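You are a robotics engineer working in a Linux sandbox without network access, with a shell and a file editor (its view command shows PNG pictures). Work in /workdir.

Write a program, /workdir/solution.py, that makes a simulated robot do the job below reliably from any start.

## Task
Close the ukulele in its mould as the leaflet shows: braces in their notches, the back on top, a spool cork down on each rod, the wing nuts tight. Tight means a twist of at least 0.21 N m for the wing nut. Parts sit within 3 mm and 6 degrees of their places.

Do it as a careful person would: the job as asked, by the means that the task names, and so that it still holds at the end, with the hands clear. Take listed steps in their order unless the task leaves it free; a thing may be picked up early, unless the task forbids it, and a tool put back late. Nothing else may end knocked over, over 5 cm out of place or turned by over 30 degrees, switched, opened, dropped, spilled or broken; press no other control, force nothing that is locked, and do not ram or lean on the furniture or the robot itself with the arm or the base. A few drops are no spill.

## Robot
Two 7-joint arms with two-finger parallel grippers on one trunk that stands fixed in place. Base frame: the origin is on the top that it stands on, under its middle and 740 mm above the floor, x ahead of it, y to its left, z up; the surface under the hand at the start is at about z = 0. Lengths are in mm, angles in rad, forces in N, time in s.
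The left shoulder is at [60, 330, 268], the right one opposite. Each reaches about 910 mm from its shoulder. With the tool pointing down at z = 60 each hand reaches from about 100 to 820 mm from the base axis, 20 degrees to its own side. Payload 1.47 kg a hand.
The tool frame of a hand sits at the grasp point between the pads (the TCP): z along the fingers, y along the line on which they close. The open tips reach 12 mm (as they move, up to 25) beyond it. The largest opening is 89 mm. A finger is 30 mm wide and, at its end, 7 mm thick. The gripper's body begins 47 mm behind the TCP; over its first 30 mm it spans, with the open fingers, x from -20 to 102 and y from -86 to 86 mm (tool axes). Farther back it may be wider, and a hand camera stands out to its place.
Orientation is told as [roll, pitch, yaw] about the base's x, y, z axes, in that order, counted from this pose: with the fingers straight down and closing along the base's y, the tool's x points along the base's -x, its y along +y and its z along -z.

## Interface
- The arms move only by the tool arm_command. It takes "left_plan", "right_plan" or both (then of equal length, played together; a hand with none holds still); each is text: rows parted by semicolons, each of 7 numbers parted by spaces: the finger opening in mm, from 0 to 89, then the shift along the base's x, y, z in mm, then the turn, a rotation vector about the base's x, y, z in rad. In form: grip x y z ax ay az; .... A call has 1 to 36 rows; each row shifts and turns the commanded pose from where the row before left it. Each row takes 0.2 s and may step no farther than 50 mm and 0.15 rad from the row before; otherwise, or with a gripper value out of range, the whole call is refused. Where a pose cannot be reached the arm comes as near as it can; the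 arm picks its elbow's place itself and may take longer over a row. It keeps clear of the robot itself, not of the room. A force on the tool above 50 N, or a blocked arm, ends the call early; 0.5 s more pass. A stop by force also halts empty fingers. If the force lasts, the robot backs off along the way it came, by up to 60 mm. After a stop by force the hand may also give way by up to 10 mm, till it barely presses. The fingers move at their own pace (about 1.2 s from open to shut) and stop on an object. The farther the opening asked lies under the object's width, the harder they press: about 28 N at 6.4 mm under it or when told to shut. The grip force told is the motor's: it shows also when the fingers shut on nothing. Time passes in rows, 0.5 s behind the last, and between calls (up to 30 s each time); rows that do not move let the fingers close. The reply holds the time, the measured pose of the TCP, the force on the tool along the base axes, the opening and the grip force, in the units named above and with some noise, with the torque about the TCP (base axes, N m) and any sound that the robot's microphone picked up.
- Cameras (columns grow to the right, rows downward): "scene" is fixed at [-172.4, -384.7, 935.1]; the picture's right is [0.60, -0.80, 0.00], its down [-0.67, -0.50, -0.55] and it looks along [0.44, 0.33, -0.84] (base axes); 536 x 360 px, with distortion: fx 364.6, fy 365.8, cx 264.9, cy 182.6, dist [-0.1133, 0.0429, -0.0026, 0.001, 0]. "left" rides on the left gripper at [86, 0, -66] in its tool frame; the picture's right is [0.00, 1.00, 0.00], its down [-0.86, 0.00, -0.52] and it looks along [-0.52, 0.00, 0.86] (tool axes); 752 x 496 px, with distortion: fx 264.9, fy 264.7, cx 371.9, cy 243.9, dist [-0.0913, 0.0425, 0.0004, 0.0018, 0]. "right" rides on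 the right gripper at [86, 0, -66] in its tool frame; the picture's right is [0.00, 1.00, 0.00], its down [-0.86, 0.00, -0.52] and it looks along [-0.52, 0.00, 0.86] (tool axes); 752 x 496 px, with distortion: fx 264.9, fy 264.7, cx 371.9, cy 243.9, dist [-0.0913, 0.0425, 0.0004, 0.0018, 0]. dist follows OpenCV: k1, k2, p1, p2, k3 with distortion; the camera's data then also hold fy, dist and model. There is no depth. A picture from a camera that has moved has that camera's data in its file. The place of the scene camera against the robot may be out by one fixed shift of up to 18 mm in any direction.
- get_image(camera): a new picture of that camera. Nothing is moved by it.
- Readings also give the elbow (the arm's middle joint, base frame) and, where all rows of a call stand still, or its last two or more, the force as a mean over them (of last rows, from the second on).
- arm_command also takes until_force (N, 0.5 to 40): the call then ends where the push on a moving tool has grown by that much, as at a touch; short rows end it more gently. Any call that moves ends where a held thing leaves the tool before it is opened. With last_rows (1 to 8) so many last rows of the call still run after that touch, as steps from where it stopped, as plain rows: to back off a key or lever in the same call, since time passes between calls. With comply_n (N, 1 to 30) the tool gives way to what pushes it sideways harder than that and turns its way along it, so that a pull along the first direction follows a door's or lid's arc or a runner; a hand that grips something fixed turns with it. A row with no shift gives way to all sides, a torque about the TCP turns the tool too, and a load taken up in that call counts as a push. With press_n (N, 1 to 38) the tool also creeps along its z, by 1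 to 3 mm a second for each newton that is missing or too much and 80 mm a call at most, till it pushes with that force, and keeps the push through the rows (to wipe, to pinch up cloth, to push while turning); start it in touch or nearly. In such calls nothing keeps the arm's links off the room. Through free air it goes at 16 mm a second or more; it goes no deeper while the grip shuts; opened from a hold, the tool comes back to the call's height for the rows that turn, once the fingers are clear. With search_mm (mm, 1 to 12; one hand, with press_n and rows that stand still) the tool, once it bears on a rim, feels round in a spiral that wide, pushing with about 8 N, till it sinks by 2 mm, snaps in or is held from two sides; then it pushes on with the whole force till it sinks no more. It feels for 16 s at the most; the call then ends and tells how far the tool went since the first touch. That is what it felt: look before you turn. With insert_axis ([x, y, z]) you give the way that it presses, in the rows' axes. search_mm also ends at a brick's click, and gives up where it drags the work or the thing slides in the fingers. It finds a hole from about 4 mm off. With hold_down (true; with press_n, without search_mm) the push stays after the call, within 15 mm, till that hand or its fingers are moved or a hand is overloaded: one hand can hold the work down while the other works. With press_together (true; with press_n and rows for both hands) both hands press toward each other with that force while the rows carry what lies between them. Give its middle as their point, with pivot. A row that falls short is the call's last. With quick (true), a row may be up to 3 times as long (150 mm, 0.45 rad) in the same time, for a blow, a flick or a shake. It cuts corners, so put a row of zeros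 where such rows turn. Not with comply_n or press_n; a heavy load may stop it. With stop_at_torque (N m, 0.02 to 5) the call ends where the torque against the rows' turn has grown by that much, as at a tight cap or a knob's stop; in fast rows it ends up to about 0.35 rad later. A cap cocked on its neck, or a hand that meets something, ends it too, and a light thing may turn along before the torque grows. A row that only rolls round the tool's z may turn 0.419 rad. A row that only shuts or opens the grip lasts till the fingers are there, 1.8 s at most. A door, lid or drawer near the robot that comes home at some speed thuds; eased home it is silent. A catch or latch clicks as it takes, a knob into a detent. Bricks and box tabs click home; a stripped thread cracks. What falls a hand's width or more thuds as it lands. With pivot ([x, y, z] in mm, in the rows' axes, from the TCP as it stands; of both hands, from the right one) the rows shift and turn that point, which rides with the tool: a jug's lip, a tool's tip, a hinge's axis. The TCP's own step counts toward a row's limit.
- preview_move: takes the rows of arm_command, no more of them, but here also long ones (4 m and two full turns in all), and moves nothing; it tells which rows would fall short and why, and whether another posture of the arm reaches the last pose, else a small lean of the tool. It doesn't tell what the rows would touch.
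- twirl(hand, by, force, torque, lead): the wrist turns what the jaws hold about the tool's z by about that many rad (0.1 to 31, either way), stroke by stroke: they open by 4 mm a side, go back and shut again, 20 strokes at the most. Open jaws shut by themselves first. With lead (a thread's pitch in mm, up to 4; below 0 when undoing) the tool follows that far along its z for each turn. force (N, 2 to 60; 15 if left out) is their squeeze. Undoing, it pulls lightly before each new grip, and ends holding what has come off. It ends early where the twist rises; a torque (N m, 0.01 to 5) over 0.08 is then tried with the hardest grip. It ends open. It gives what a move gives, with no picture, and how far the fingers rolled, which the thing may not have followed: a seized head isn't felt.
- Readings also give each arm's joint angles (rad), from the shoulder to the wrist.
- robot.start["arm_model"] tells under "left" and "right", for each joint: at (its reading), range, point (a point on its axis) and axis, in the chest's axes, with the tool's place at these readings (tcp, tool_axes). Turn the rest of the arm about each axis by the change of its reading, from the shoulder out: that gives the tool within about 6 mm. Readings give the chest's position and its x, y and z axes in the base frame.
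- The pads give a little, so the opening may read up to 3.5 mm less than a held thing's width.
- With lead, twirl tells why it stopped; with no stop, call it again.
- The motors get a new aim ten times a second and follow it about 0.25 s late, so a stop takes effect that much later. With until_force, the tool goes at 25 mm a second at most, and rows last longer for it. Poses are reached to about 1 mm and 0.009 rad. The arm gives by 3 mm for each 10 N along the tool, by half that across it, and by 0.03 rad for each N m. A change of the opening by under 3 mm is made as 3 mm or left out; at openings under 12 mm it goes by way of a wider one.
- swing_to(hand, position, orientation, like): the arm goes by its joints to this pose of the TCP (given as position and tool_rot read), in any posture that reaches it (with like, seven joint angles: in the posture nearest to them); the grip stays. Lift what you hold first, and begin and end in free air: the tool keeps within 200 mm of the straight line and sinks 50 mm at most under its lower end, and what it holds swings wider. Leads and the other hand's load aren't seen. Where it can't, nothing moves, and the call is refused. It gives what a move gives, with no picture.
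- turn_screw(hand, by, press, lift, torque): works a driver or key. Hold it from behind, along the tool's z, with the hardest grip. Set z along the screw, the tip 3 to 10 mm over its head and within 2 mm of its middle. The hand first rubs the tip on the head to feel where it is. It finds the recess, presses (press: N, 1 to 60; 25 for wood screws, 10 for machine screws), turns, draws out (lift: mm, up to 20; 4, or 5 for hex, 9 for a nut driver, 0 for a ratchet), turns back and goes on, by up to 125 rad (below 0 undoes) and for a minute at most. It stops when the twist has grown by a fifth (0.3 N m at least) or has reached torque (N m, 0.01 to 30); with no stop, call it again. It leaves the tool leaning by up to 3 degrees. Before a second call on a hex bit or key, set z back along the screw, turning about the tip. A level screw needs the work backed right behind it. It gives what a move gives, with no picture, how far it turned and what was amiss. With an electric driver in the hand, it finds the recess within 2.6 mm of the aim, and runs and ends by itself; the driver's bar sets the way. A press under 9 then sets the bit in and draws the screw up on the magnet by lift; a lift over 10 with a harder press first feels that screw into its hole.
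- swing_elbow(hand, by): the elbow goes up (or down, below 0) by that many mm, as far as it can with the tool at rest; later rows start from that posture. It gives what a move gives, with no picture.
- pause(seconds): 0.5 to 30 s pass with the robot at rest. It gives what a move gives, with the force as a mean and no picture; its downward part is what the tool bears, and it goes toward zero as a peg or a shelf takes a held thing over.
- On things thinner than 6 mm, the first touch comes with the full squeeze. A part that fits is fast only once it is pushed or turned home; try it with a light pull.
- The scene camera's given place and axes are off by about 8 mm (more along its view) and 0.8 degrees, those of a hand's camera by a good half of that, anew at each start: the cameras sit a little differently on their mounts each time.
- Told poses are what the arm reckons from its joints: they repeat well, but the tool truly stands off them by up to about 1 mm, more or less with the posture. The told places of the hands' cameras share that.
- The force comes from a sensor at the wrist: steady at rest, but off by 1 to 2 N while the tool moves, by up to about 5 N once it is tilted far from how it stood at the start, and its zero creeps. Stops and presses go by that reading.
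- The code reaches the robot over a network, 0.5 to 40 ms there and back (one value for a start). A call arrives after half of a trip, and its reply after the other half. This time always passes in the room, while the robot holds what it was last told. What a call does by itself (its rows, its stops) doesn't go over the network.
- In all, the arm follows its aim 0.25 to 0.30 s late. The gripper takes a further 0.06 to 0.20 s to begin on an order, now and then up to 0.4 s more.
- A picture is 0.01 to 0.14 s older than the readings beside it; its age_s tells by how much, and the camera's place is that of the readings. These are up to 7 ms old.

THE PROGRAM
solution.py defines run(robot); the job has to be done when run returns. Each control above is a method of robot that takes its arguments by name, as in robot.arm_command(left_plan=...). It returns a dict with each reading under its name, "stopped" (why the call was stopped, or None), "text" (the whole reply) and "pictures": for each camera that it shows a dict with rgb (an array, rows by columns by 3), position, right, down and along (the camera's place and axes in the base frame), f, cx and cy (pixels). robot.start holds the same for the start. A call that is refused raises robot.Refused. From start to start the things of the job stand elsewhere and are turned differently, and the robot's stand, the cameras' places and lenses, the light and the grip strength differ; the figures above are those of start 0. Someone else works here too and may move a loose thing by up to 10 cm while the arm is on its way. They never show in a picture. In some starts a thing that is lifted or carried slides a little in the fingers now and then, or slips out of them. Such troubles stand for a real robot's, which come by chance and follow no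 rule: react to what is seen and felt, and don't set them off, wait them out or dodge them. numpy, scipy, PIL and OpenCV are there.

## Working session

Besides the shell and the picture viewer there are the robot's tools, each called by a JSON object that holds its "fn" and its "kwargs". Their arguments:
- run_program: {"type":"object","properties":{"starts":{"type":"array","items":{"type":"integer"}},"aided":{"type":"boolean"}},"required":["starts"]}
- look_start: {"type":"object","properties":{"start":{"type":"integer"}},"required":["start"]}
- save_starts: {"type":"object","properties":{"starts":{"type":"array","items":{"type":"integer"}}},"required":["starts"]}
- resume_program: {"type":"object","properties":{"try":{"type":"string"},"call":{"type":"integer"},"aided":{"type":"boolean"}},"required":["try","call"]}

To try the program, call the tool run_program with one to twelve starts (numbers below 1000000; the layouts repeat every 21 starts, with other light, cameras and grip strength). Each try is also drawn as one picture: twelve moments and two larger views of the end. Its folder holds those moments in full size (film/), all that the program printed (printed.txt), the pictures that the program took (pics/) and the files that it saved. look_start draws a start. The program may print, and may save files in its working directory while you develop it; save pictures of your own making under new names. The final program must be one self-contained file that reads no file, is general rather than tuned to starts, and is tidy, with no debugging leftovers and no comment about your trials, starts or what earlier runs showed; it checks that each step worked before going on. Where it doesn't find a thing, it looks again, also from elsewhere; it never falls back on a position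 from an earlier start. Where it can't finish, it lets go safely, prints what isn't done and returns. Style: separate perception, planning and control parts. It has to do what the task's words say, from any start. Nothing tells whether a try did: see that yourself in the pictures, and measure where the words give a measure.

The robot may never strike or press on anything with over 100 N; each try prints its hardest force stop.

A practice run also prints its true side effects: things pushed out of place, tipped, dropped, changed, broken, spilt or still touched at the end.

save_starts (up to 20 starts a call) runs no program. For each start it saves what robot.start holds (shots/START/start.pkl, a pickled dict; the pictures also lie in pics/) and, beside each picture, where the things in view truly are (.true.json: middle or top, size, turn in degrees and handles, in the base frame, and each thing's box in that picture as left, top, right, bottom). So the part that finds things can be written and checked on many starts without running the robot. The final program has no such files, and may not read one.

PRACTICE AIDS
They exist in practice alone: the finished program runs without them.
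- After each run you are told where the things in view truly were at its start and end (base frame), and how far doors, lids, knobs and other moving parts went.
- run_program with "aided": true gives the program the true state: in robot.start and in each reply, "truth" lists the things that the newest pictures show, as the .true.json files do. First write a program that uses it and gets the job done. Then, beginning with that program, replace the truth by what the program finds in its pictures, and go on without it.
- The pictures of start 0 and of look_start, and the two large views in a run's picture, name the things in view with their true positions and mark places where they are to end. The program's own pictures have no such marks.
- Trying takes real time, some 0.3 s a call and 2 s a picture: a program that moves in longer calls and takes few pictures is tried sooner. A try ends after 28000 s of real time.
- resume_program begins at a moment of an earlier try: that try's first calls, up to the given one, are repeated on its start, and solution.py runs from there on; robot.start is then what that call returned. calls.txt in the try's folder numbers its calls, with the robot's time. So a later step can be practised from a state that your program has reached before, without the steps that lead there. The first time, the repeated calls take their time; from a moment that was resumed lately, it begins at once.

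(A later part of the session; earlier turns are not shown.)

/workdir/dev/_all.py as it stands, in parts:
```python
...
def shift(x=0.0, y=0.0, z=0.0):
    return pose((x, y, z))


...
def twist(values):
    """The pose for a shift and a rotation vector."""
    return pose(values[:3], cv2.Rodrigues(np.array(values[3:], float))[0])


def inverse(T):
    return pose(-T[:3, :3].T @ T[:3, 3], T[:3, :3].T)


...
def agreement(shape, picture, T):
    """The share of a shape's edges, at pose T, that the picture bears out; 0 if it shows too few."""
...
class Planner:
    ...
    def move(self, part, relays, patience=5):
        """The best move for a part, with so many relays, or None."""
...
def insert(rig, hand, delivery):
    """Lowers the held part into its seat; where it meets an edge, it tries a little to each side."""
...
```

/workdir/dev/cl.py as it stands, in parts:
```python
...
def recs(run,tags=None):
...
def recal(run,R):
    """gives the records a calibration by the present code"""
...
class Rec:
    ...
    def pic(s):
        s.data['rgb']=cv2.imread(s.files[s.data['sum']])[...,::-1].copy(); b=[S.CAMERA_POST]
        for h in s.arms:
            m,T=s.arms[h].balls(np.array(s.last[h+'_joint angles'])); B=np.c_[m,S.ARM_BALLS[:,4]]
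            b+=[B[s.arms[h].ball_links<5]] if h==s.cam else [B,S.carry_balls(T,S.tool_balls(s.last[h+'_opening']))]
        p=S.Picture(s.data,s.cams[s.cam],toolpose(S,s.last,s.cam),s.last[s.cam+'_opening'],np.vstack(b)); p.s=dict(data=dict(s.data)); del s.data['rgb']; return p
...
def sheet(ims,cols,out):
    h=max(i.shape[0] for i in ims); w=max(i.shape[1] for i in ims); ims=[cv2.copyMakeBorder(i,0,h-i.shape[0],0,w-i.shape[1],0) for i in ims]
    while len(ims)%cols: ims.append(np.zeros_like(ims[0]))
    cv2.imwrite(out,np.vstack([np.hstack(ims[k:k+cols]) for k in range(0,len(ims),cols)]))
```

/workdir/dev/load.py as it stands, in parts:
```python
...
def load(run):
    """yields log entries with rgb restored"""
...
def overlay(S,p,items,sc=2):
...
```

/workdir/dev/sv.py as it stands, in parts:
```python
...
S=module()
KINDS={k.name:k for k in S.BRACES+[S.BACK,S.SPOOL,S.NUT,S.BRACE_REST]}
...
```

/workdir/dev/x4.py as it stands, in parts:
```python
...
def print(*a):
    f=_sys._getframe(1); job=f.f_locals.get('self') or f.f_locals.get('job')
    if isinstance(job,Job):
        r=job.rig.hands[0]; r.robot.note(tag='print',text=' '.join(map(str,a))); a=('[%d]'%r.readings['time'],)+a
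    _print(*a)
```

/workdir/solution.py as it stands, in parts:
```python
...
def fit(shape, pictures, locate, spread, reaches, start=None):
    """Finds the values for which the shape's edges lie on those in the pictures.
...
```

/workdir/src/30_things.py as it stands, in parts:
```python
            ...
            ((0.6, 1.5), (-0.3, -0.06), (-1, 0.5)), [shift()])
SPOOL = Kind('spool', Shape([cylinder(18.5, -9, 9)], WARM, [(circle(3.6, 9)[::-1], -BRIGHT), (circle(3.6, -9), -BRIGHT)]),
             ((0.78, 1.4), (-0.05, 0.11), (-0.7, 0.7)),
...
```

```bash
cd /workdir && python3 - <<'E'
import sys,pickle,collections
C=collections.defaultdict(collections.Counter)
for run in ('015_start42','015_start24','015_start25'):
    for name,kw,r,t in pickle.load(open(f'runs/{run}/log.pkl','rb')):
        for x in r.get('truth') or []:
            if any(k in x['name'] for k in('spool','brace','back','nut','mould')): C[x['name']][tuple(x['size'])]+=1; ex=x
for k,v in C.items(): print(k,v.most_common(4))
print(ex)
E
```

```text
middle brace [((7.0, 113.0, 13.0), 2762)]
short brace [((7.0, 87.0, 13.0), 2762)]
long brace [((7.0, 149.0, 13.0), 2762)]
ukulele back [((242.0, 162.0, 27.0), 2762)]
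clamp spool [((36.0, 38.0, 18.0), 13780)]
wing nut [((33.0, 14.0, 17.0), 13810)]
brace rest [((415.0, 26.0, 8.0), 1888)]
{'name': 'brace rest', 'centre': [200.0, 148.0, 4.0], 'size': [415.0, 26.0, 8.0], 'yaw': -90.0, 'tilt': 0, 'foot_top_z': [0.0, 8.0]}
```

```bash
cd /workdir && export OMP_NUM_THREADS=1 OPENBLAS_NUM_THREADS=1 && sed -i 's/Shape(\[cylinder(18.5, -9, 9)\]/Shape([cylinder(19, -9, 9)]/' src/30_things.py && cat > /tmp/v.py <<'E'
import sys; sys.path.insert(0,'dev')
from cl import *
ims=[]
for run in ('015_start42','015_start24','015_start25'):
    for r in recal(run,recs(run,['insert'])):
        what=r.move['what']; kind=[k for n,k in KINDS.items() if what.startswith(n)][0]; p=r.pic(); G=r.mould@S.inverse(r.snap['mould'])@r.goal
        out=[]
        for g in (G,G@S.shift(0,14)):
            v=S.fit(kind.shape,[p],lambda v,p:S.inverse(p.pose)@g@S.twist(v),(2,2,.3,.003,.003,.03),(5,3,2,2)); out.append('%s %.3f b%.2f'%(v[:3],v[5],S.agreement(kind.shape,p,g@S.twist(v))))
        print(what[:14],*out)
        if kind is not S.SPOOL and run!='015_start24': ims.append(cv2.resize(overlay(S,p,[(kind.shape,G)],4)[250:1700,700:2300],None,fx=.3,fy=.3,interpolation=cv2.INTER_AREA))
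sheet(ims,4,'v/a.png')
E
python3 /tmp/v.py
```

```text
015_start42 {'left': ([307.78, 90.01, -0.37], -0.0002), 'right': ([307.64, 90.09, 0.8], -0.0002)}
short brace0 [ [ 0.97 -1.06 -0.03] 0.010 b0.51 [ 1.88 -1.97  0.03] -0.008 b0.21
long brace0 [1 [2.5  0.33 0.03] -0.004 b0.44 [1.   0.03 0.01] -0.016 b0.12
middle brace0  [ 0.7  -0.97  0.08] 0.001 b0.55 [ 0.41 -1.07  0.06] 0.015 b0.17
back0 [324 328 [-0.88  0.63 -0.14] -0.005 b0.85 [0.82 0.85 0.07] -0.021 b0.30
spool0 [ 391 - [-1.13  1.63 -0.02] -0.000 b0.29 [ 1.07 -0.82  0.01] -0.000 b0.09
spool0 [ 550 - [-0.79 -0.72 -0.01] 0.002 b0.40 [-1.64  0.71 -0.02] 0.000 b0.07
spool0 [ 245 - [ 0.7  -0.37  0.02] -0.001 b0.58 [1.82 1.66 0.03] 0.000 b0.05
spool0 [329 -8 [-1.49  0.28 -0.01] -0.000 b0.08 [-0.27  0.19 -0.  ] 0.000 b0.09
spool0 [-19 -8 [1.94 0.74 0.05] -0.003 b0.37 [0.25 0.8  0.01] -0.000 b0.05
015_start24 {'left': ([357.65, 40.48, 0.35], 0.0005), 'right': ([357.82, 40.05, 0.47], 0.0012)}
long brace0 [  [-0.44 -0.3   0.04] -0.003 b0.45 [ 0.56 -0.8   0.08] -0.004 b0.10
middle brace0  [-1.23 -1.11 -0.01] 0.000 b0.52 [-0.47 -1.29  0.02] -0.030 b0.18
short brace0 [ [0.59 0.58 0.01] 0.010 b0.50 [-1.66 -0.62  0.01] -0.003 b0.11
back0 [359 320 [ 0.02 -0.99 -0.29] 0.001 b0.80 [ 0.06 -0.33  0.09] -0.013 b0.20
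spool0 [ 527 - [-0.39 -0.44 -0.03] -0.001 b0.59 [0.11 0.91 0.01] 0.001 b0.08
spool0 [ 287 - [ 0.84  0.63 -0.02] -0.002 b0.51 [-1.34  1.71 -0.01] -0.000 b0.06
spool0 [ 604 - [ 0.12 -0.48 -0.01] 0.000 b0.47 [ 0.43 -0.37  0.01] 0.000 b0.07
spool0 [ 185 - [ 0.3  -1.22 -0.  ] -0.001 b0.24 [ 1.15 -0.28  0.01] 0.000 b0.06
spool0 [ 407 - [-0.06  1.14  0.02] -0.000 b0.30 [-0.54  0.11 -0.  ] 0.000 b0.04
015_start25 {'left': ([357.66, 140.23, -0.56], -0.0002), 'right': ([357.88, 139.86, 0.45], -0.0001)}
short brace0 [ [-0.88 -0.54  0.07] 0.001 b0.51 [-1.13 -2.55  0.07] 0.000 b0.23
middle brace0  [-0.77 -0.38  0.01] -0.001 b0.53 [ 0.59 -0.31  0.03] -0.044 b0.17
long brace0 [  [-0.5   0.25  0.01] -0.001 b0.54 [ 1.17 -0.13  0.05] 0.012 b0.12
back0 [433 438 [-0.44  0.62 -0.14] -0.008 b0.84 [1.31 1.92 0.03] -0.018 b0.27
spool0 [ 388 - [-0.45  1.25  0.01] -0.001 b0.21 [-0.96  0.08 -0.01] 0.000 b0.06
spool0 [144 23 [-1.25 -0.31 -0.05] 0.002 b0.72 [-0.43  1.68 -0.01] -0.000 b0.08
spool0 [370 -6 [-0.99  0.21 -0.08] -0.003 b0.47 [-0.75  0.12 -0.01] 0.000 b0.07
spool0 [ 583 - [-1.31  0.8  -0.01] 0.000 b0.64 [0.33 0.18 0.01] 0.000 b0.07
spool0 [447 -5 [-0.54  0.71 -0.01] -0.000 b0.22 [0.1  0.05 0.  ] -0.000 b0.04
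```

View /workdir/v/a.png

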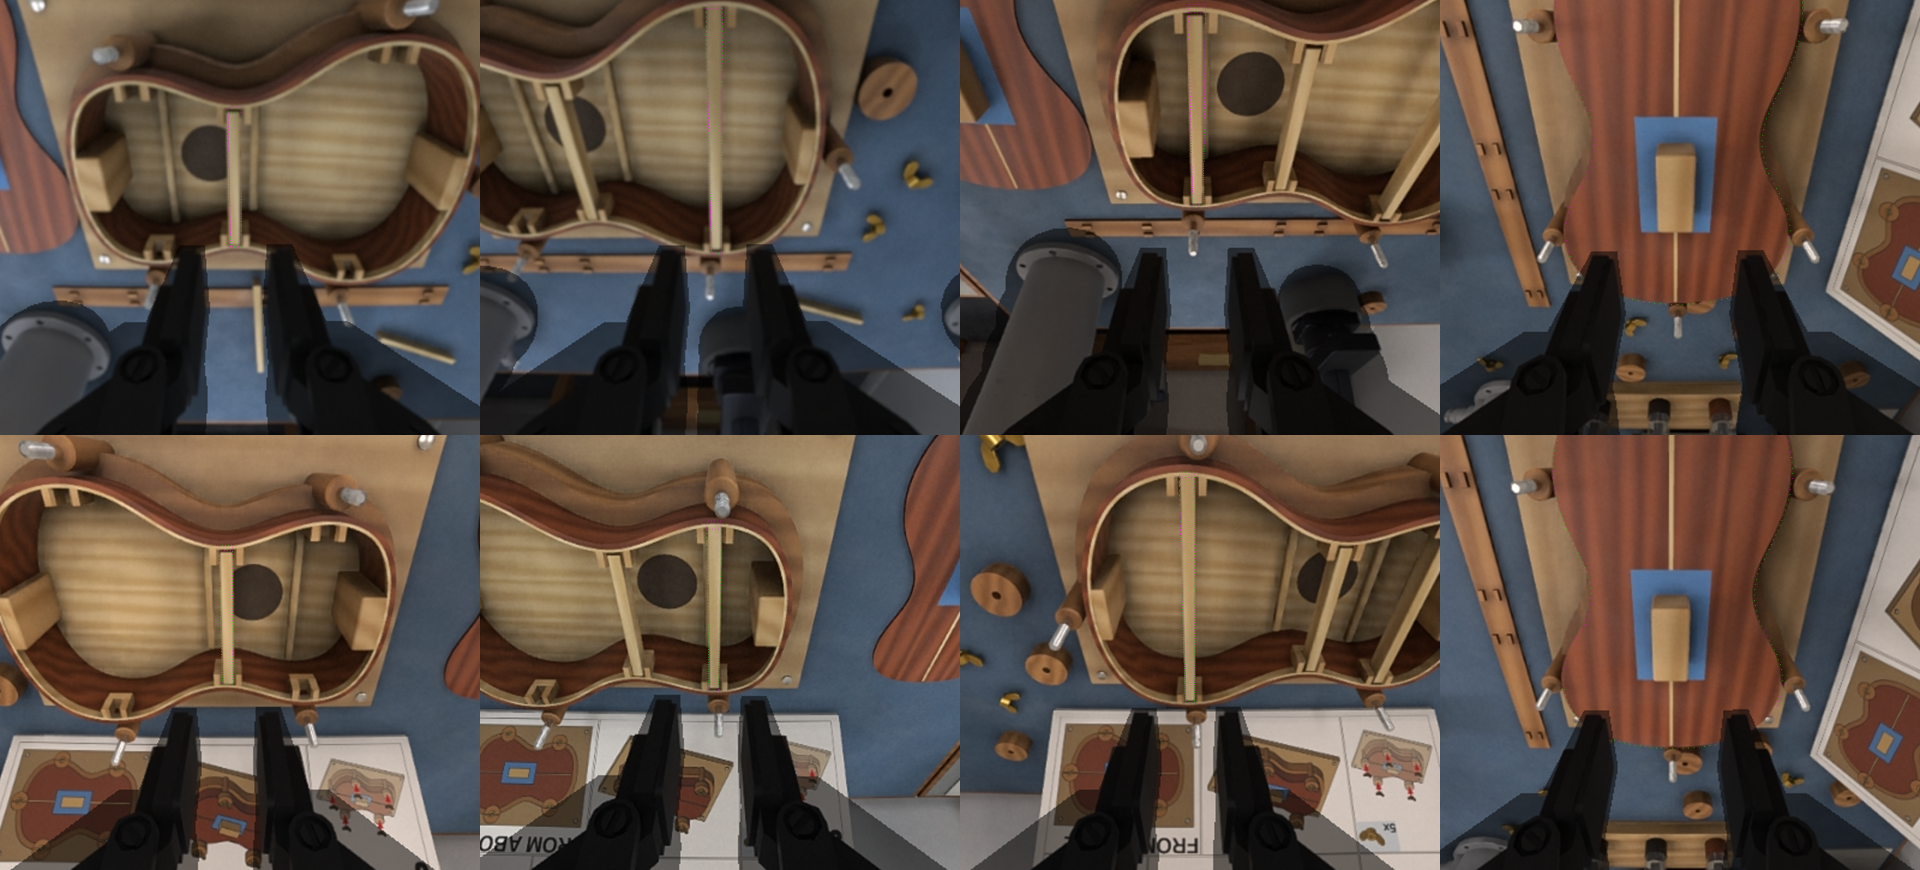

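```bash
cd /workdir; wc -l src/*.py dev/*.py
```

```text
   128 src/10_head.py
   126 src/20_robot.py
   143 src/30_things.py
    17 src/35_grid.py
   202 src/40_picture.py
   213 src/50_find.py
    20 src/52_check.py
   111 src/55_bench.py
   133 src/60_space.py
    43 src/62_views.py
   119 src/64_grasps.py
   216 src/66_moves.py
   109 src/70_hand.py
   236 src/75_rig.py
   190 src/77_handling.py
    98 src/80_job.py
  2104 dev/_all.py
     5 dev/_res.py
     1 dev/am.py
     1 dev/am2.py
    13 dev/c1.py
    10 dev/c2.py
    18 dev/c3.py
    36 dev/c4.py
    41 dev/c5.py
    51 dev/cl.py
    26 dev/d1.py
    11 dev/d2.py
    42 dev/dry.py
    24 dev/e1.py
    33 dev/e2.py
    26 dev/e3.py
    20 dev/e4.py
    31 dev/e5.py
    24 dev/e6.py
     4 dev/ed.py
    15 dev/f1.py
    32 dev/f2.py
    21 dev/f3.py
    12 dev/fake.py
    18 dev/fake2.py
    13 dev/g1.py
    14 dev/hm.py
    79 dev/kin.py
    19 dev/lg.py
    42 dev/lib0.py
    35 dev/lib1.py
    51 dev/load.py
     6 dev/m1.py
    33 dev/m2.py
     5 dev/mkres.py
    16 dev/mont.py
    14 dev/o2.py
    26 dev/o3.py
    18 dev/o4.py
    32 dev/ortho.py
    43 dev/p1.py
    47 dev/p1n.py
    26 dev/p2.py
    15 dev/p3.py
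    25 dev/rec.py
    67 dev/sfm.py
    22 dev/sph.py
    38 dev/sph2.py
    22 dev/sv.py
     8 dev/t1.py
    23 dev/tr.py
    57 dev/x1.py
     6 dev/x2.py
     6 dev/x3.py
    38 dev/x4.py
    11 dev/y1.py
  5580 total
```

```bash
cd /workdir; cat src/10_head.py src/20_robot.py src/30_things.py
```

```text
"""Close the ukulele in its mould: braces, back, clamp spools, wing nuts.

Lengths are in mm and angles in rad. A pose is a 4 x 4 matrix in the robot's base frame.
The file has five parts: geometry, models, perception, planning and control.
"""
import copy
import functools
import itertools
import math
from dataclasses import dataclass, field, replace

import cv2
import numpy as np
from scipy.interpolate import CubicSpline
from scipy.ndimage import gaussian_filter1d
from scipy.sparse.csgraph import dijkstra
from scipy.spatial.transform import Rotation

# ======================================================================================
# Geometry
# ======================================================================================

X, Y, Z = np.eye(3)
POINTING_DOWN = np.diag([-1.0, 1.0, -1.0, 1.0])


def dot(a, b):
    return (a * b).sum(-1)


def norm(v):
    return np.linalg.norm(v, axis=-1)


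def unit(v):
    return v / np.maximum(norm(v), 1e-9)[..., None]


def wrap(angle, period=2 * math.pi):
    return (angle + period / 2) % period - period / 2


def spin(axis, angle):
    """Rotation matrices about one unit axis, for an array of angles."""
    x, y, z = axis
    k = np.array([[0, -z, y], [z, 0, -x], [-y, x, 0.0]])
    angle = np.asarray(angle, float)[..., None, None]
    return np.eye(3) + np.sin(angle) * k + (1 - np.cos(angle)) * (k @ k)


def rotate(R, v):
    return (R @ np.asarray(v, float)[..., None])[..., 0]


def transposed(R):
    return np.swapaxes(R, -1, -2)


def angle_about(axis, a, b):
    """The turn about the axis that brings a toward b."""
    return np.arctan2(dot(np.cross(a, b), axis), dot(a, b) - dot(a, axis) * dot(b, axis))


def triad(a, b):
    """Axes with the first one along a and the second one toward b."""
    a, c = unit(a), unit(np.cross(a, b))
    return np.stack([a, np.cross(c, a), c], -1)


def pose(position=(0, 0, 0), R=np.eye(3)):
    T = np.eye(4)
    T[:3, :3], T[:3, 3] = R, position
    return T


def shift(x=0.0, y=0.0, z=0.0):
    return pose((x, y, z))


def turn(axis, angle):
    return pose(R=spin(axis, angle))


def twist(values):
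    """The pose for a shift and a rotation vector."""
    return pose(values[:3], cv2.Rodrigues(np.array(values[3:], float))[0])


def inverse(T):
    return pose(-T[:3, :3].T @ T[:3, 3], T[:3, :3].T)


def carry(T, points):
    return np.asarray(points, float) @ T[:3, :3].T + T[:3, 3]


def place(T):
    return T[:3, 3]


def heading(T):
    return math.atan2(T[1, 0], T[0, 0])


def difference(A, B):
    """The shift and the rotation vector, in base axes, that lead from pose A to pose B."""
    return place(B) - place(A), Rotation.from_matrix(B[:3, :3] @ A[:3, :3].T).as_rotvec()


def is_like(A, B, distance, angle):
    offset, rotation = difference(A, B)
    return norm(offset) < distance and norm(rotation) < angle


def tool_pose(position, yaw=0.0, pitch=0.0, roll=0.0):
    """The tool pointing down, then rolled, pitched (camera upward) and turned."""
    return pose(position) @ turn(Z, yaw) @ turn(Y, pitch) @ turn(X, roll) @ POINTING_DOWN


def circle(radius, z=0.0, count=24):
    a = np.arange(count) * 2 * math.pi / count
    return np.stack([radius * np.cos(a), radius * np.sin(a), np.full(count, float(z))], -1)


def corners(xs, ys, zs):
    return np.array(list(itertools.product(xs, ys, zs)), float)


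# ======================================================================================
# Models: the robot
# ======================================================================================

# Balls that cover the right arm with all joints at zero: link, place from the shoulder, radius.
ARM_BALLS = np.array([
    (0, 0, 0, -250, 62), (0, 0, 0, -205, 56), (0, 0, 0, -160, 52), (0, 0, 0, -110, 52),
    (1, 0, 0, -55, 52), (1, 0, 0, 0, 55), (1, 0, 45, 0, 52),
    (2, 0, 85, 0, 50), (2, 0, 85, 55, 45), (2, 0, 60, 105, 45), (2, 0, 10, 145, 48),
    (3, 0, 0, 200, 48), (3, 20, 0, 250, 48), (3, 52, 0, 293, 50), (3, 52, -40, 293, 48),
    (4, 52, -75, 293, 45), (4, 15, -75, 340, 42), (4, -20, -45, 385, 42), (4, -25, 0, 425, 45),
    (5, -25, 0, 480, 42), (5, -25, -20, 530, 42), (5, -25, -55, 580, 36), (5, -25, -60, 635, 40),
    (6, -25, 0, 635, 42), (6, -65, 0, 635, 42), (6, -101, 0, 635, 44), (6, -101, 0, 690, 40)], float)
FIXED_BALLS = 6
CAMERA_POST = np.array([(0, 0, z, 48) for z in range(20, 120, 30)]
                       + [(0, 0, z, 36) for z in range(140, 900, 35)], float)
CAMERA_IN_TOOL = shift(86.4, 0, -66.2) @ turn(Y, -0.543) @ turn(Z, math.pi / 2)
FULLY_OPEN = 88.0
BLADE = 6.0  # the balls up to this radius are those of the fingers' blades


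def finger_reach(opening):
    """How far the finger tips stand beyond the TCP: they swing on parallel links."""
    return 12 + math.sqrt(55 ** 2 - (35.465 - (88.9 - opening) / 2) ** 2) - 42.04


def finger_box(opening, side):
    """The corners of one finger's blade in the tool frame."""
    tip, inner = finger_reach(opening), opening / 2
    return np.vstack([corners((-15, 15), (inner, inner + 7), (tip,)),
                      corners((-15, 15), (inner, inner + 12), (tip - 42,))]) * (1, side, 1)


@functools.lru_cache(200)
def tool_balls(opening):
    """Balls (x, y, z, radius) that cover the gripper and its camera, in the tool frame."""
    tip, inner = finger_reach(opening), opening / 2
    half = [(x, inner + y, tip, 0) for x in (-15, -5, 5, 15) for y in (0, 7)]
    half += [(x, inner + r, tip - back, r) for x in (-11, 0, 11) for back, r in ((11, 4.5), (23, 5.5), (35, 6))]
    half += [(0, inner + 10, tip - 50, 17), (0, inner + 24, tip - 60, 12), (0, inner + 37, tip - 70, 12)]
    half += [(x, y, -57, 14) for x in (-15, 15) for y in (13, 38)]
    half += [(0, 24, -80, 33), (0, 18, -110, 38), (0, 8, -140, 41), (-44, 6, -92, 17), (-44, 6, -112, 17),
             (87, 8, -73, 20), (96, 8, -82, 20)]
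    half = np.array(half, float)
    return np.vstack([half, half * (1, -1, 1, 1), [(0, 0, -175, 39), (58, 0, -108, 16)]])


OPEN_TOOL = tool_balls(FULLY_OPEN)


def carry_balls(T, balls):
    return np.c_[carry(T, balls[:, :3]), balls[:, 3]]


class Arm:
    """Forward and inverse kinematics of one arm, and the balls that cover it."""

    def __init__(self, model, chest, mirrored):
        self.limits = np.array(model['range'])
        self.limits[5, 0] = 0.05  # the wrist is never flipped
        self.axes = unit(rotate(chest[:3, :3], model['axis']))
        self.points = carry(chest, model['point'])
        links = self.links(-np.array(model['at']))
        self.tool = links[7] @ chest @ pose(model['tcp'], np.array(model['tool_axes']).T)
        self.axes = rotate(links[1:, :3, :3], self.axes)
        self.points = rotate(links[1:, :3, :3], self.points) + links[1:, :3, 3]
        self.roll_sign = np.sign(self.axes[6] @ self.tool[:3, 2])
        self.ball_links = ARM_BALLS[:, 0].astype(int)
        self.ball_places = ARM_BALLS[:, 1:4] * (1, -1 if mirrored else 1, 1) + self.points[0]

    def links(self, q):
        """How the foot and the seven links are displaced at the joint angles q."""
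        q = np.asarray(q, float)
        T = np.tile(np.eye(4), q.shape[:-1] + (8, 1, 1))
        for j in range(7):
            R = spin(self.axes[j], q[..., j])
            T[..., j + 1, :3, :3], T[..., j + 1, :3, 3] = R, self.points[j] - rotate(R, self.points[j])
            T[..., j + 1, :, :] = T[..., j, :, :] @ T[..., j + 1, :, :]
        return T

    def forward(self, q):
        return self.links(q)[..., 7, :, :] @ self.tool

    def balls(self, q):
        """The middles of the arm's balls and the tool's pose at the joint angles q."""
        links = self.links(q)
        T = links[..., self.ball_links, :, :]
        return rotate(T[..., :3, :3], self.ball_places) + T[..., :3, 3], links[..., 7, :, :] @ self.tool

    def all_balls(self, q, on_tool):
        middles, T = self.balls(q)
        return np.vstack([np.c_[middles, ARM_BALLS[:, 4]], carry_balls(T, on_tool)])

    def postures(self, T, step=0.04, margin=0.13):
        """All joint angles that reach the pose T, in closed form for each angle of the last joint."""
        ax, pt = self.axes, self.points
        q7 = np.arange(self.limits[6, 0] + margin, self.limits[6, 1] - margin, step)
        last = T @ inverse(self.tool)
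        R7 = last[:3, :3]
        R6 = R7 @ spin(ax[6], -q7)
        reach = carry(last, pt[6]) + R6 @ (pt[4] - pt[6]) - pt[0]
        upper, fore = pt[0] - pt[3], pt[4] - pt[3]
        bend = (upper @ upper + fore @ fore - dot(reach, reach)) / (2 * norm(upper) * norm(fore))
        found = []
        with np.errstate(invalid='ignore', divide='ignore'):
            q4 = (angle_about(ax[3], fore, upper) - np.arccos(bend) + 1.0) % (2 * math.pi) - 1.0
            R4 = spin(ax[3], q4)
            reach0, forearm0, wrist, a = R4 @ fore - upper, R4 @ ax[4], R6 @ ax[5], unit(reach)
            along, slant = dot(unit(reach0), forearm0), dot(a, wrist)
            b = unit(wrist - slant[:, None] * a)
            across = -along * slant / np.sqrt(1 - slant ** 2)
            rest = np.sqrt(1 - along ** 2 - across ** 2)
            for side in (1, -1):
                forearm = along[:, None] * a + across[:, None] * b + side * rest[:, None] * np.cross(a, b)
                R3 = triad(reach, forearm) @ transposed(triad(reach0, forearm0))
                q5 = angle_about(ax[4], ax[5], rotate(transposed(R3 @ R4), wrist))
                q6 = angle_about(ax[5], ax[6], rotate(transposed(R3 @ R4 @ spin(ax[4], q5)), R7 @ ax[6]))
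                for lean in (1, -1):
                    q2 = lean * np.arccos(np.clip(dot(R3 @ ax[2], ax[2]), -1, 1))
                    q1 = angle_about(ax[0], spin(ax[1], q2) @ ax[2], R3 @ ax[2])
                    q3 = angle_about(ax[2], ax[1], rotate(transposed(spin(ax[0], q1) @ spin(ax[1], q2)), R3 @ ax[1]))
                    found.append(np.stack([q1, q2, q3, q4, q5, q6, q7], -1))
            q = np.concatenate(found)
            return q[((q > self.limits[:, 0] + margin) & (q < self.limits[:, 1] - margin)).all(1)]


# ======================================================================================
# Models: the mould and the parts
# ======================================================================================

# Weights on the logarithms of red, green and blue.
WARM = np.array([1.0, 0.0, -1.0])
YELLOW = np.array([-0.7, 2.8, -2.1])
OLIVE = np.array([-1.6, 4.0, -2.4])
RED = np.array([2.0, -2.0, 0.0])
BRIGHT = np.array([0.0, 1.0, 0.0])


@dataclass
class Shape:
    """What a thing shows: convex solids, and closed flat lines (clockwise from above), each with
    the tint in which its inside stands out. Covers are solids that only hide the others."""
    solids: list
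    tint: np.ndarray
    lines: list = field(default_factory=list)
    covers: list = field(default_factory=list)


def fingers(opening):
    """The ends of the fingers in the tool frame, with the rest of them as covers."""
    end = np.vstack([corners((-15.7, 15.7), (0.7, 6.9), (-1.9, -18)), corners((-13.8, 13.8), (0.15,), (-1, -22))])
    rest = corners((-20, 20), (-4, 14), (-19, -40))
    end, rest = ([(solid + (0, opening / 2, finger_reach(opening))) * (1, side, 1) for side in (1, -1)]
                 for solid in (end, rest))
    return Shape(end, -BRIGHT, covers=rest)


def body_line(outward, z):
    """The ukulele's outline, so far outside its lining; y points to the neck."""
    degrees = [0, 12, 22, 30, 38, 46, 54, 62, 70, 78, 88, 100, 112, 122, 132, 142, 154, 166, 180]
    radii = [116.8, 117.1, 115.6, 109.3, 95.7, 75.6, 59.7, 52.4, 49.2, 48.4, 50.1, 56.7, 72.0, 88.7, 102.7,
             112.7, 117.1, 117.1, 116.8]
    a = np.arange(-180, 180, 3.0)
    radius = CubicSpline(degrees, radii, bc_type='clamped')(abs(a))
    line = np.stack([radius * np.sin(np.radians(a)), radius * np.cos(np.radians(a)), np.full(len(a), z)], -1)
    return line + outward * np.cross(Z, unit(np.roll(line, -1, 0) - np.roll(line, 1, 0)))


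def cylinder(radius, low, high):
    return np.vstack([circle(radius, low), circle(radius, high)])


def wing(side):
    profile = [(6.5, 1.8), (10.7, 3.3), (16.3, 10), (16.3, 15), (12.8, 16.8), (8.8, 15), (5.5, 8.5)]
    return np.array([(side * x, y, z) for x, z in profile for y in (-1.3, 1.3)])


BOARD_TOP, BODY_FLOOR, RIM, ROD_TIP = 14.0, 16.0, 69.5, 97.0
BOARD = corners((-112, 112), (-155, 155), (0, BOARD_TOP))
RODS = np.array([(72.3, 78.3), (-72.3, 78.3), (90.7, -55.3), (-90.7, -55.3), (0, -131.2)])
MOULD_FITTINGS = ([(circle(8) + (*rod, 0), RIM) for rod in RODS] + [(circle(4) + (*rod, 0), ROD_TIP) for rod in RODS]
                  + [(np.array([(-18, a, 0), (-18, b, 0), (18, b, 0), (18, a, 0)]), RIM) for a, b in ((100, 116), (-116, -106))])
MOULD = Shape([BOARD], WARM,
              [(body_line(0, RIM), BRIGHT), (circle(22, 16)[::-1] + (0, 41, 0), -BRIGHT)],
              [np.vstack([body_line(3, BOARD_TOP), body_line(3, RIM)])])
LEAFLET_GROUND, LEAFLET_SLOPE = corners((112, 300), (-265, 265), (0,)), 1.9


@dataclass(eq=False)
class Kind:
    """A kind of part. Its colour is given against the mat's, as ranges of warmth, green and light.
    Its rests are the poses in which it can lie on a flat top, the upright one first, each with
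    how much better it has to fit a picture than the others to be believed."""
    name: str
    shape: Shape
    colour: tuple
    rests: list
    doubts: tuple = (0,)
    count: int = 1

    @property
    def points(self):
        return np.vstack(self.shape.solids + self.shape.covers + [line for line, _ in self.shape.lines])

    @property
    def length(self):
        return np.ptp(self.points[:, 0])


def brace(name, length):
    face = np.array([(-1, -1), (-1, 1), (1, 1), (1, -1)]) * (length / 2, 1)
    faces = [carry(turn(X, k * math.pi / 2), np.c_[face * (1, wide), np.full(4, high)])
             for k, (wide, high) in enumerate([(3.5, 6.5), (6.5, 3.5)] * 2)]
    shape = Shape([corners((-length / 2, length / 2), (-3.5, 3.5), (-6.5, 6.5))], OLIVE, [(f, BRIGHT) for f in faces])
    return Kind(name, shape, ((0.4, 0.9), (0.0, 0.13), (0.36, 2)),
                [shift(z=6.5), shift(z=3.5) @ turn(X, math.pi / 2)], (0, 0.03))


HANDLE = corners((-11, 11), (-33.5, 16.5), (2.5, 27))
BRACES = [brace('long brace', 149), brace('middle brace', 113), brace('short brace', 87)]
BACK = Kind('back', Shape([], WARM, [(body_line(4, 2.5), RED)], [HANDLE]),
            ((0.6, 1.5), (-0.3, -0.06), (-1, 0.5)), [shift()])
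SPOOL = Kind('spool', Shape([cylinder(19, -9, 9)], WARM, [(circle(3.6, 9)[::-1], -BRIGHT), (circle(3.6, -9), -BRIGHT)]),
             ((0.78, 1.4), (-0.05, 0.11), (-0.7, 0.7)),
             [shift(z=9), shift(z=18.5) @ turn(X, math.pi / 2)], (0, 0.1), 5)
NUT = Kind('wing nut', Shape([cylinder(6.5, 0, 8.3), wing(1), wing(-1)], (WARM + YELLOW) / 2),
           ((0.55, 2), (0.11, 0.6), (-1, 2)), [shift(), shift(0, 8.5, 6.5) @ turn(X, math.pi / 2)], (0.03, 0), 5)
BRACE_REST = Kind('brace rest', Shape([corners((-207.5, 207.5), (-13, 13), (0, 4))], WARM, [],
                                      [corners((-190, 190), (-10.5, 10.5), (4, 8))]),
                  ((0.7, 1.4), (-0.06, 0.1), (-0.3, 0.7)), [shift()])


@dataclass(eq=False)
class Part:
    """A part that was seen: where, in which of its rests, and how surely (0 to 1)."""
    kind: Kind
    pose: np.ndarray
    rest: int = 0
    belief: float = 0.0

    @property
    def points(self):
        return carry(self.pose, self.kind.points)

    @property
    def spot(self):
        """The frame on the top under it, with x along the part's own x."""
        return self.pose @ inverse(self.kind.rests[self.rest])


@dataclass(eq=False)
class Seat:
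    """Where a part belongs, in the mould's frame; the turns that it may have there; and how far
    above that place it begins to enter."""
    kind: Kind
    pose: np.ndarray
    yaws: np.ndarray
    entry: float
    part: Part = None


def seats_by_step():
    any_yaw = np.radians(range(0, 360, 30))
    return [[Seat(kind, shift(0, y, 63.5), np.radians((0, 180)), 13) for kind, y in zip(BRACES, (-59.7, 74.6, 21.6))],
            [Seat(BACK, shift(z=70.3), np.zeros(1), 27)],
            [Seat(SPOOL, shift(*rod, 82), any_yaw, 24) for rod in RODS],
            [Seat(NUT, shift(*rod, ROD_TIP), any_yaw, 0) for rod in RODS]]
```

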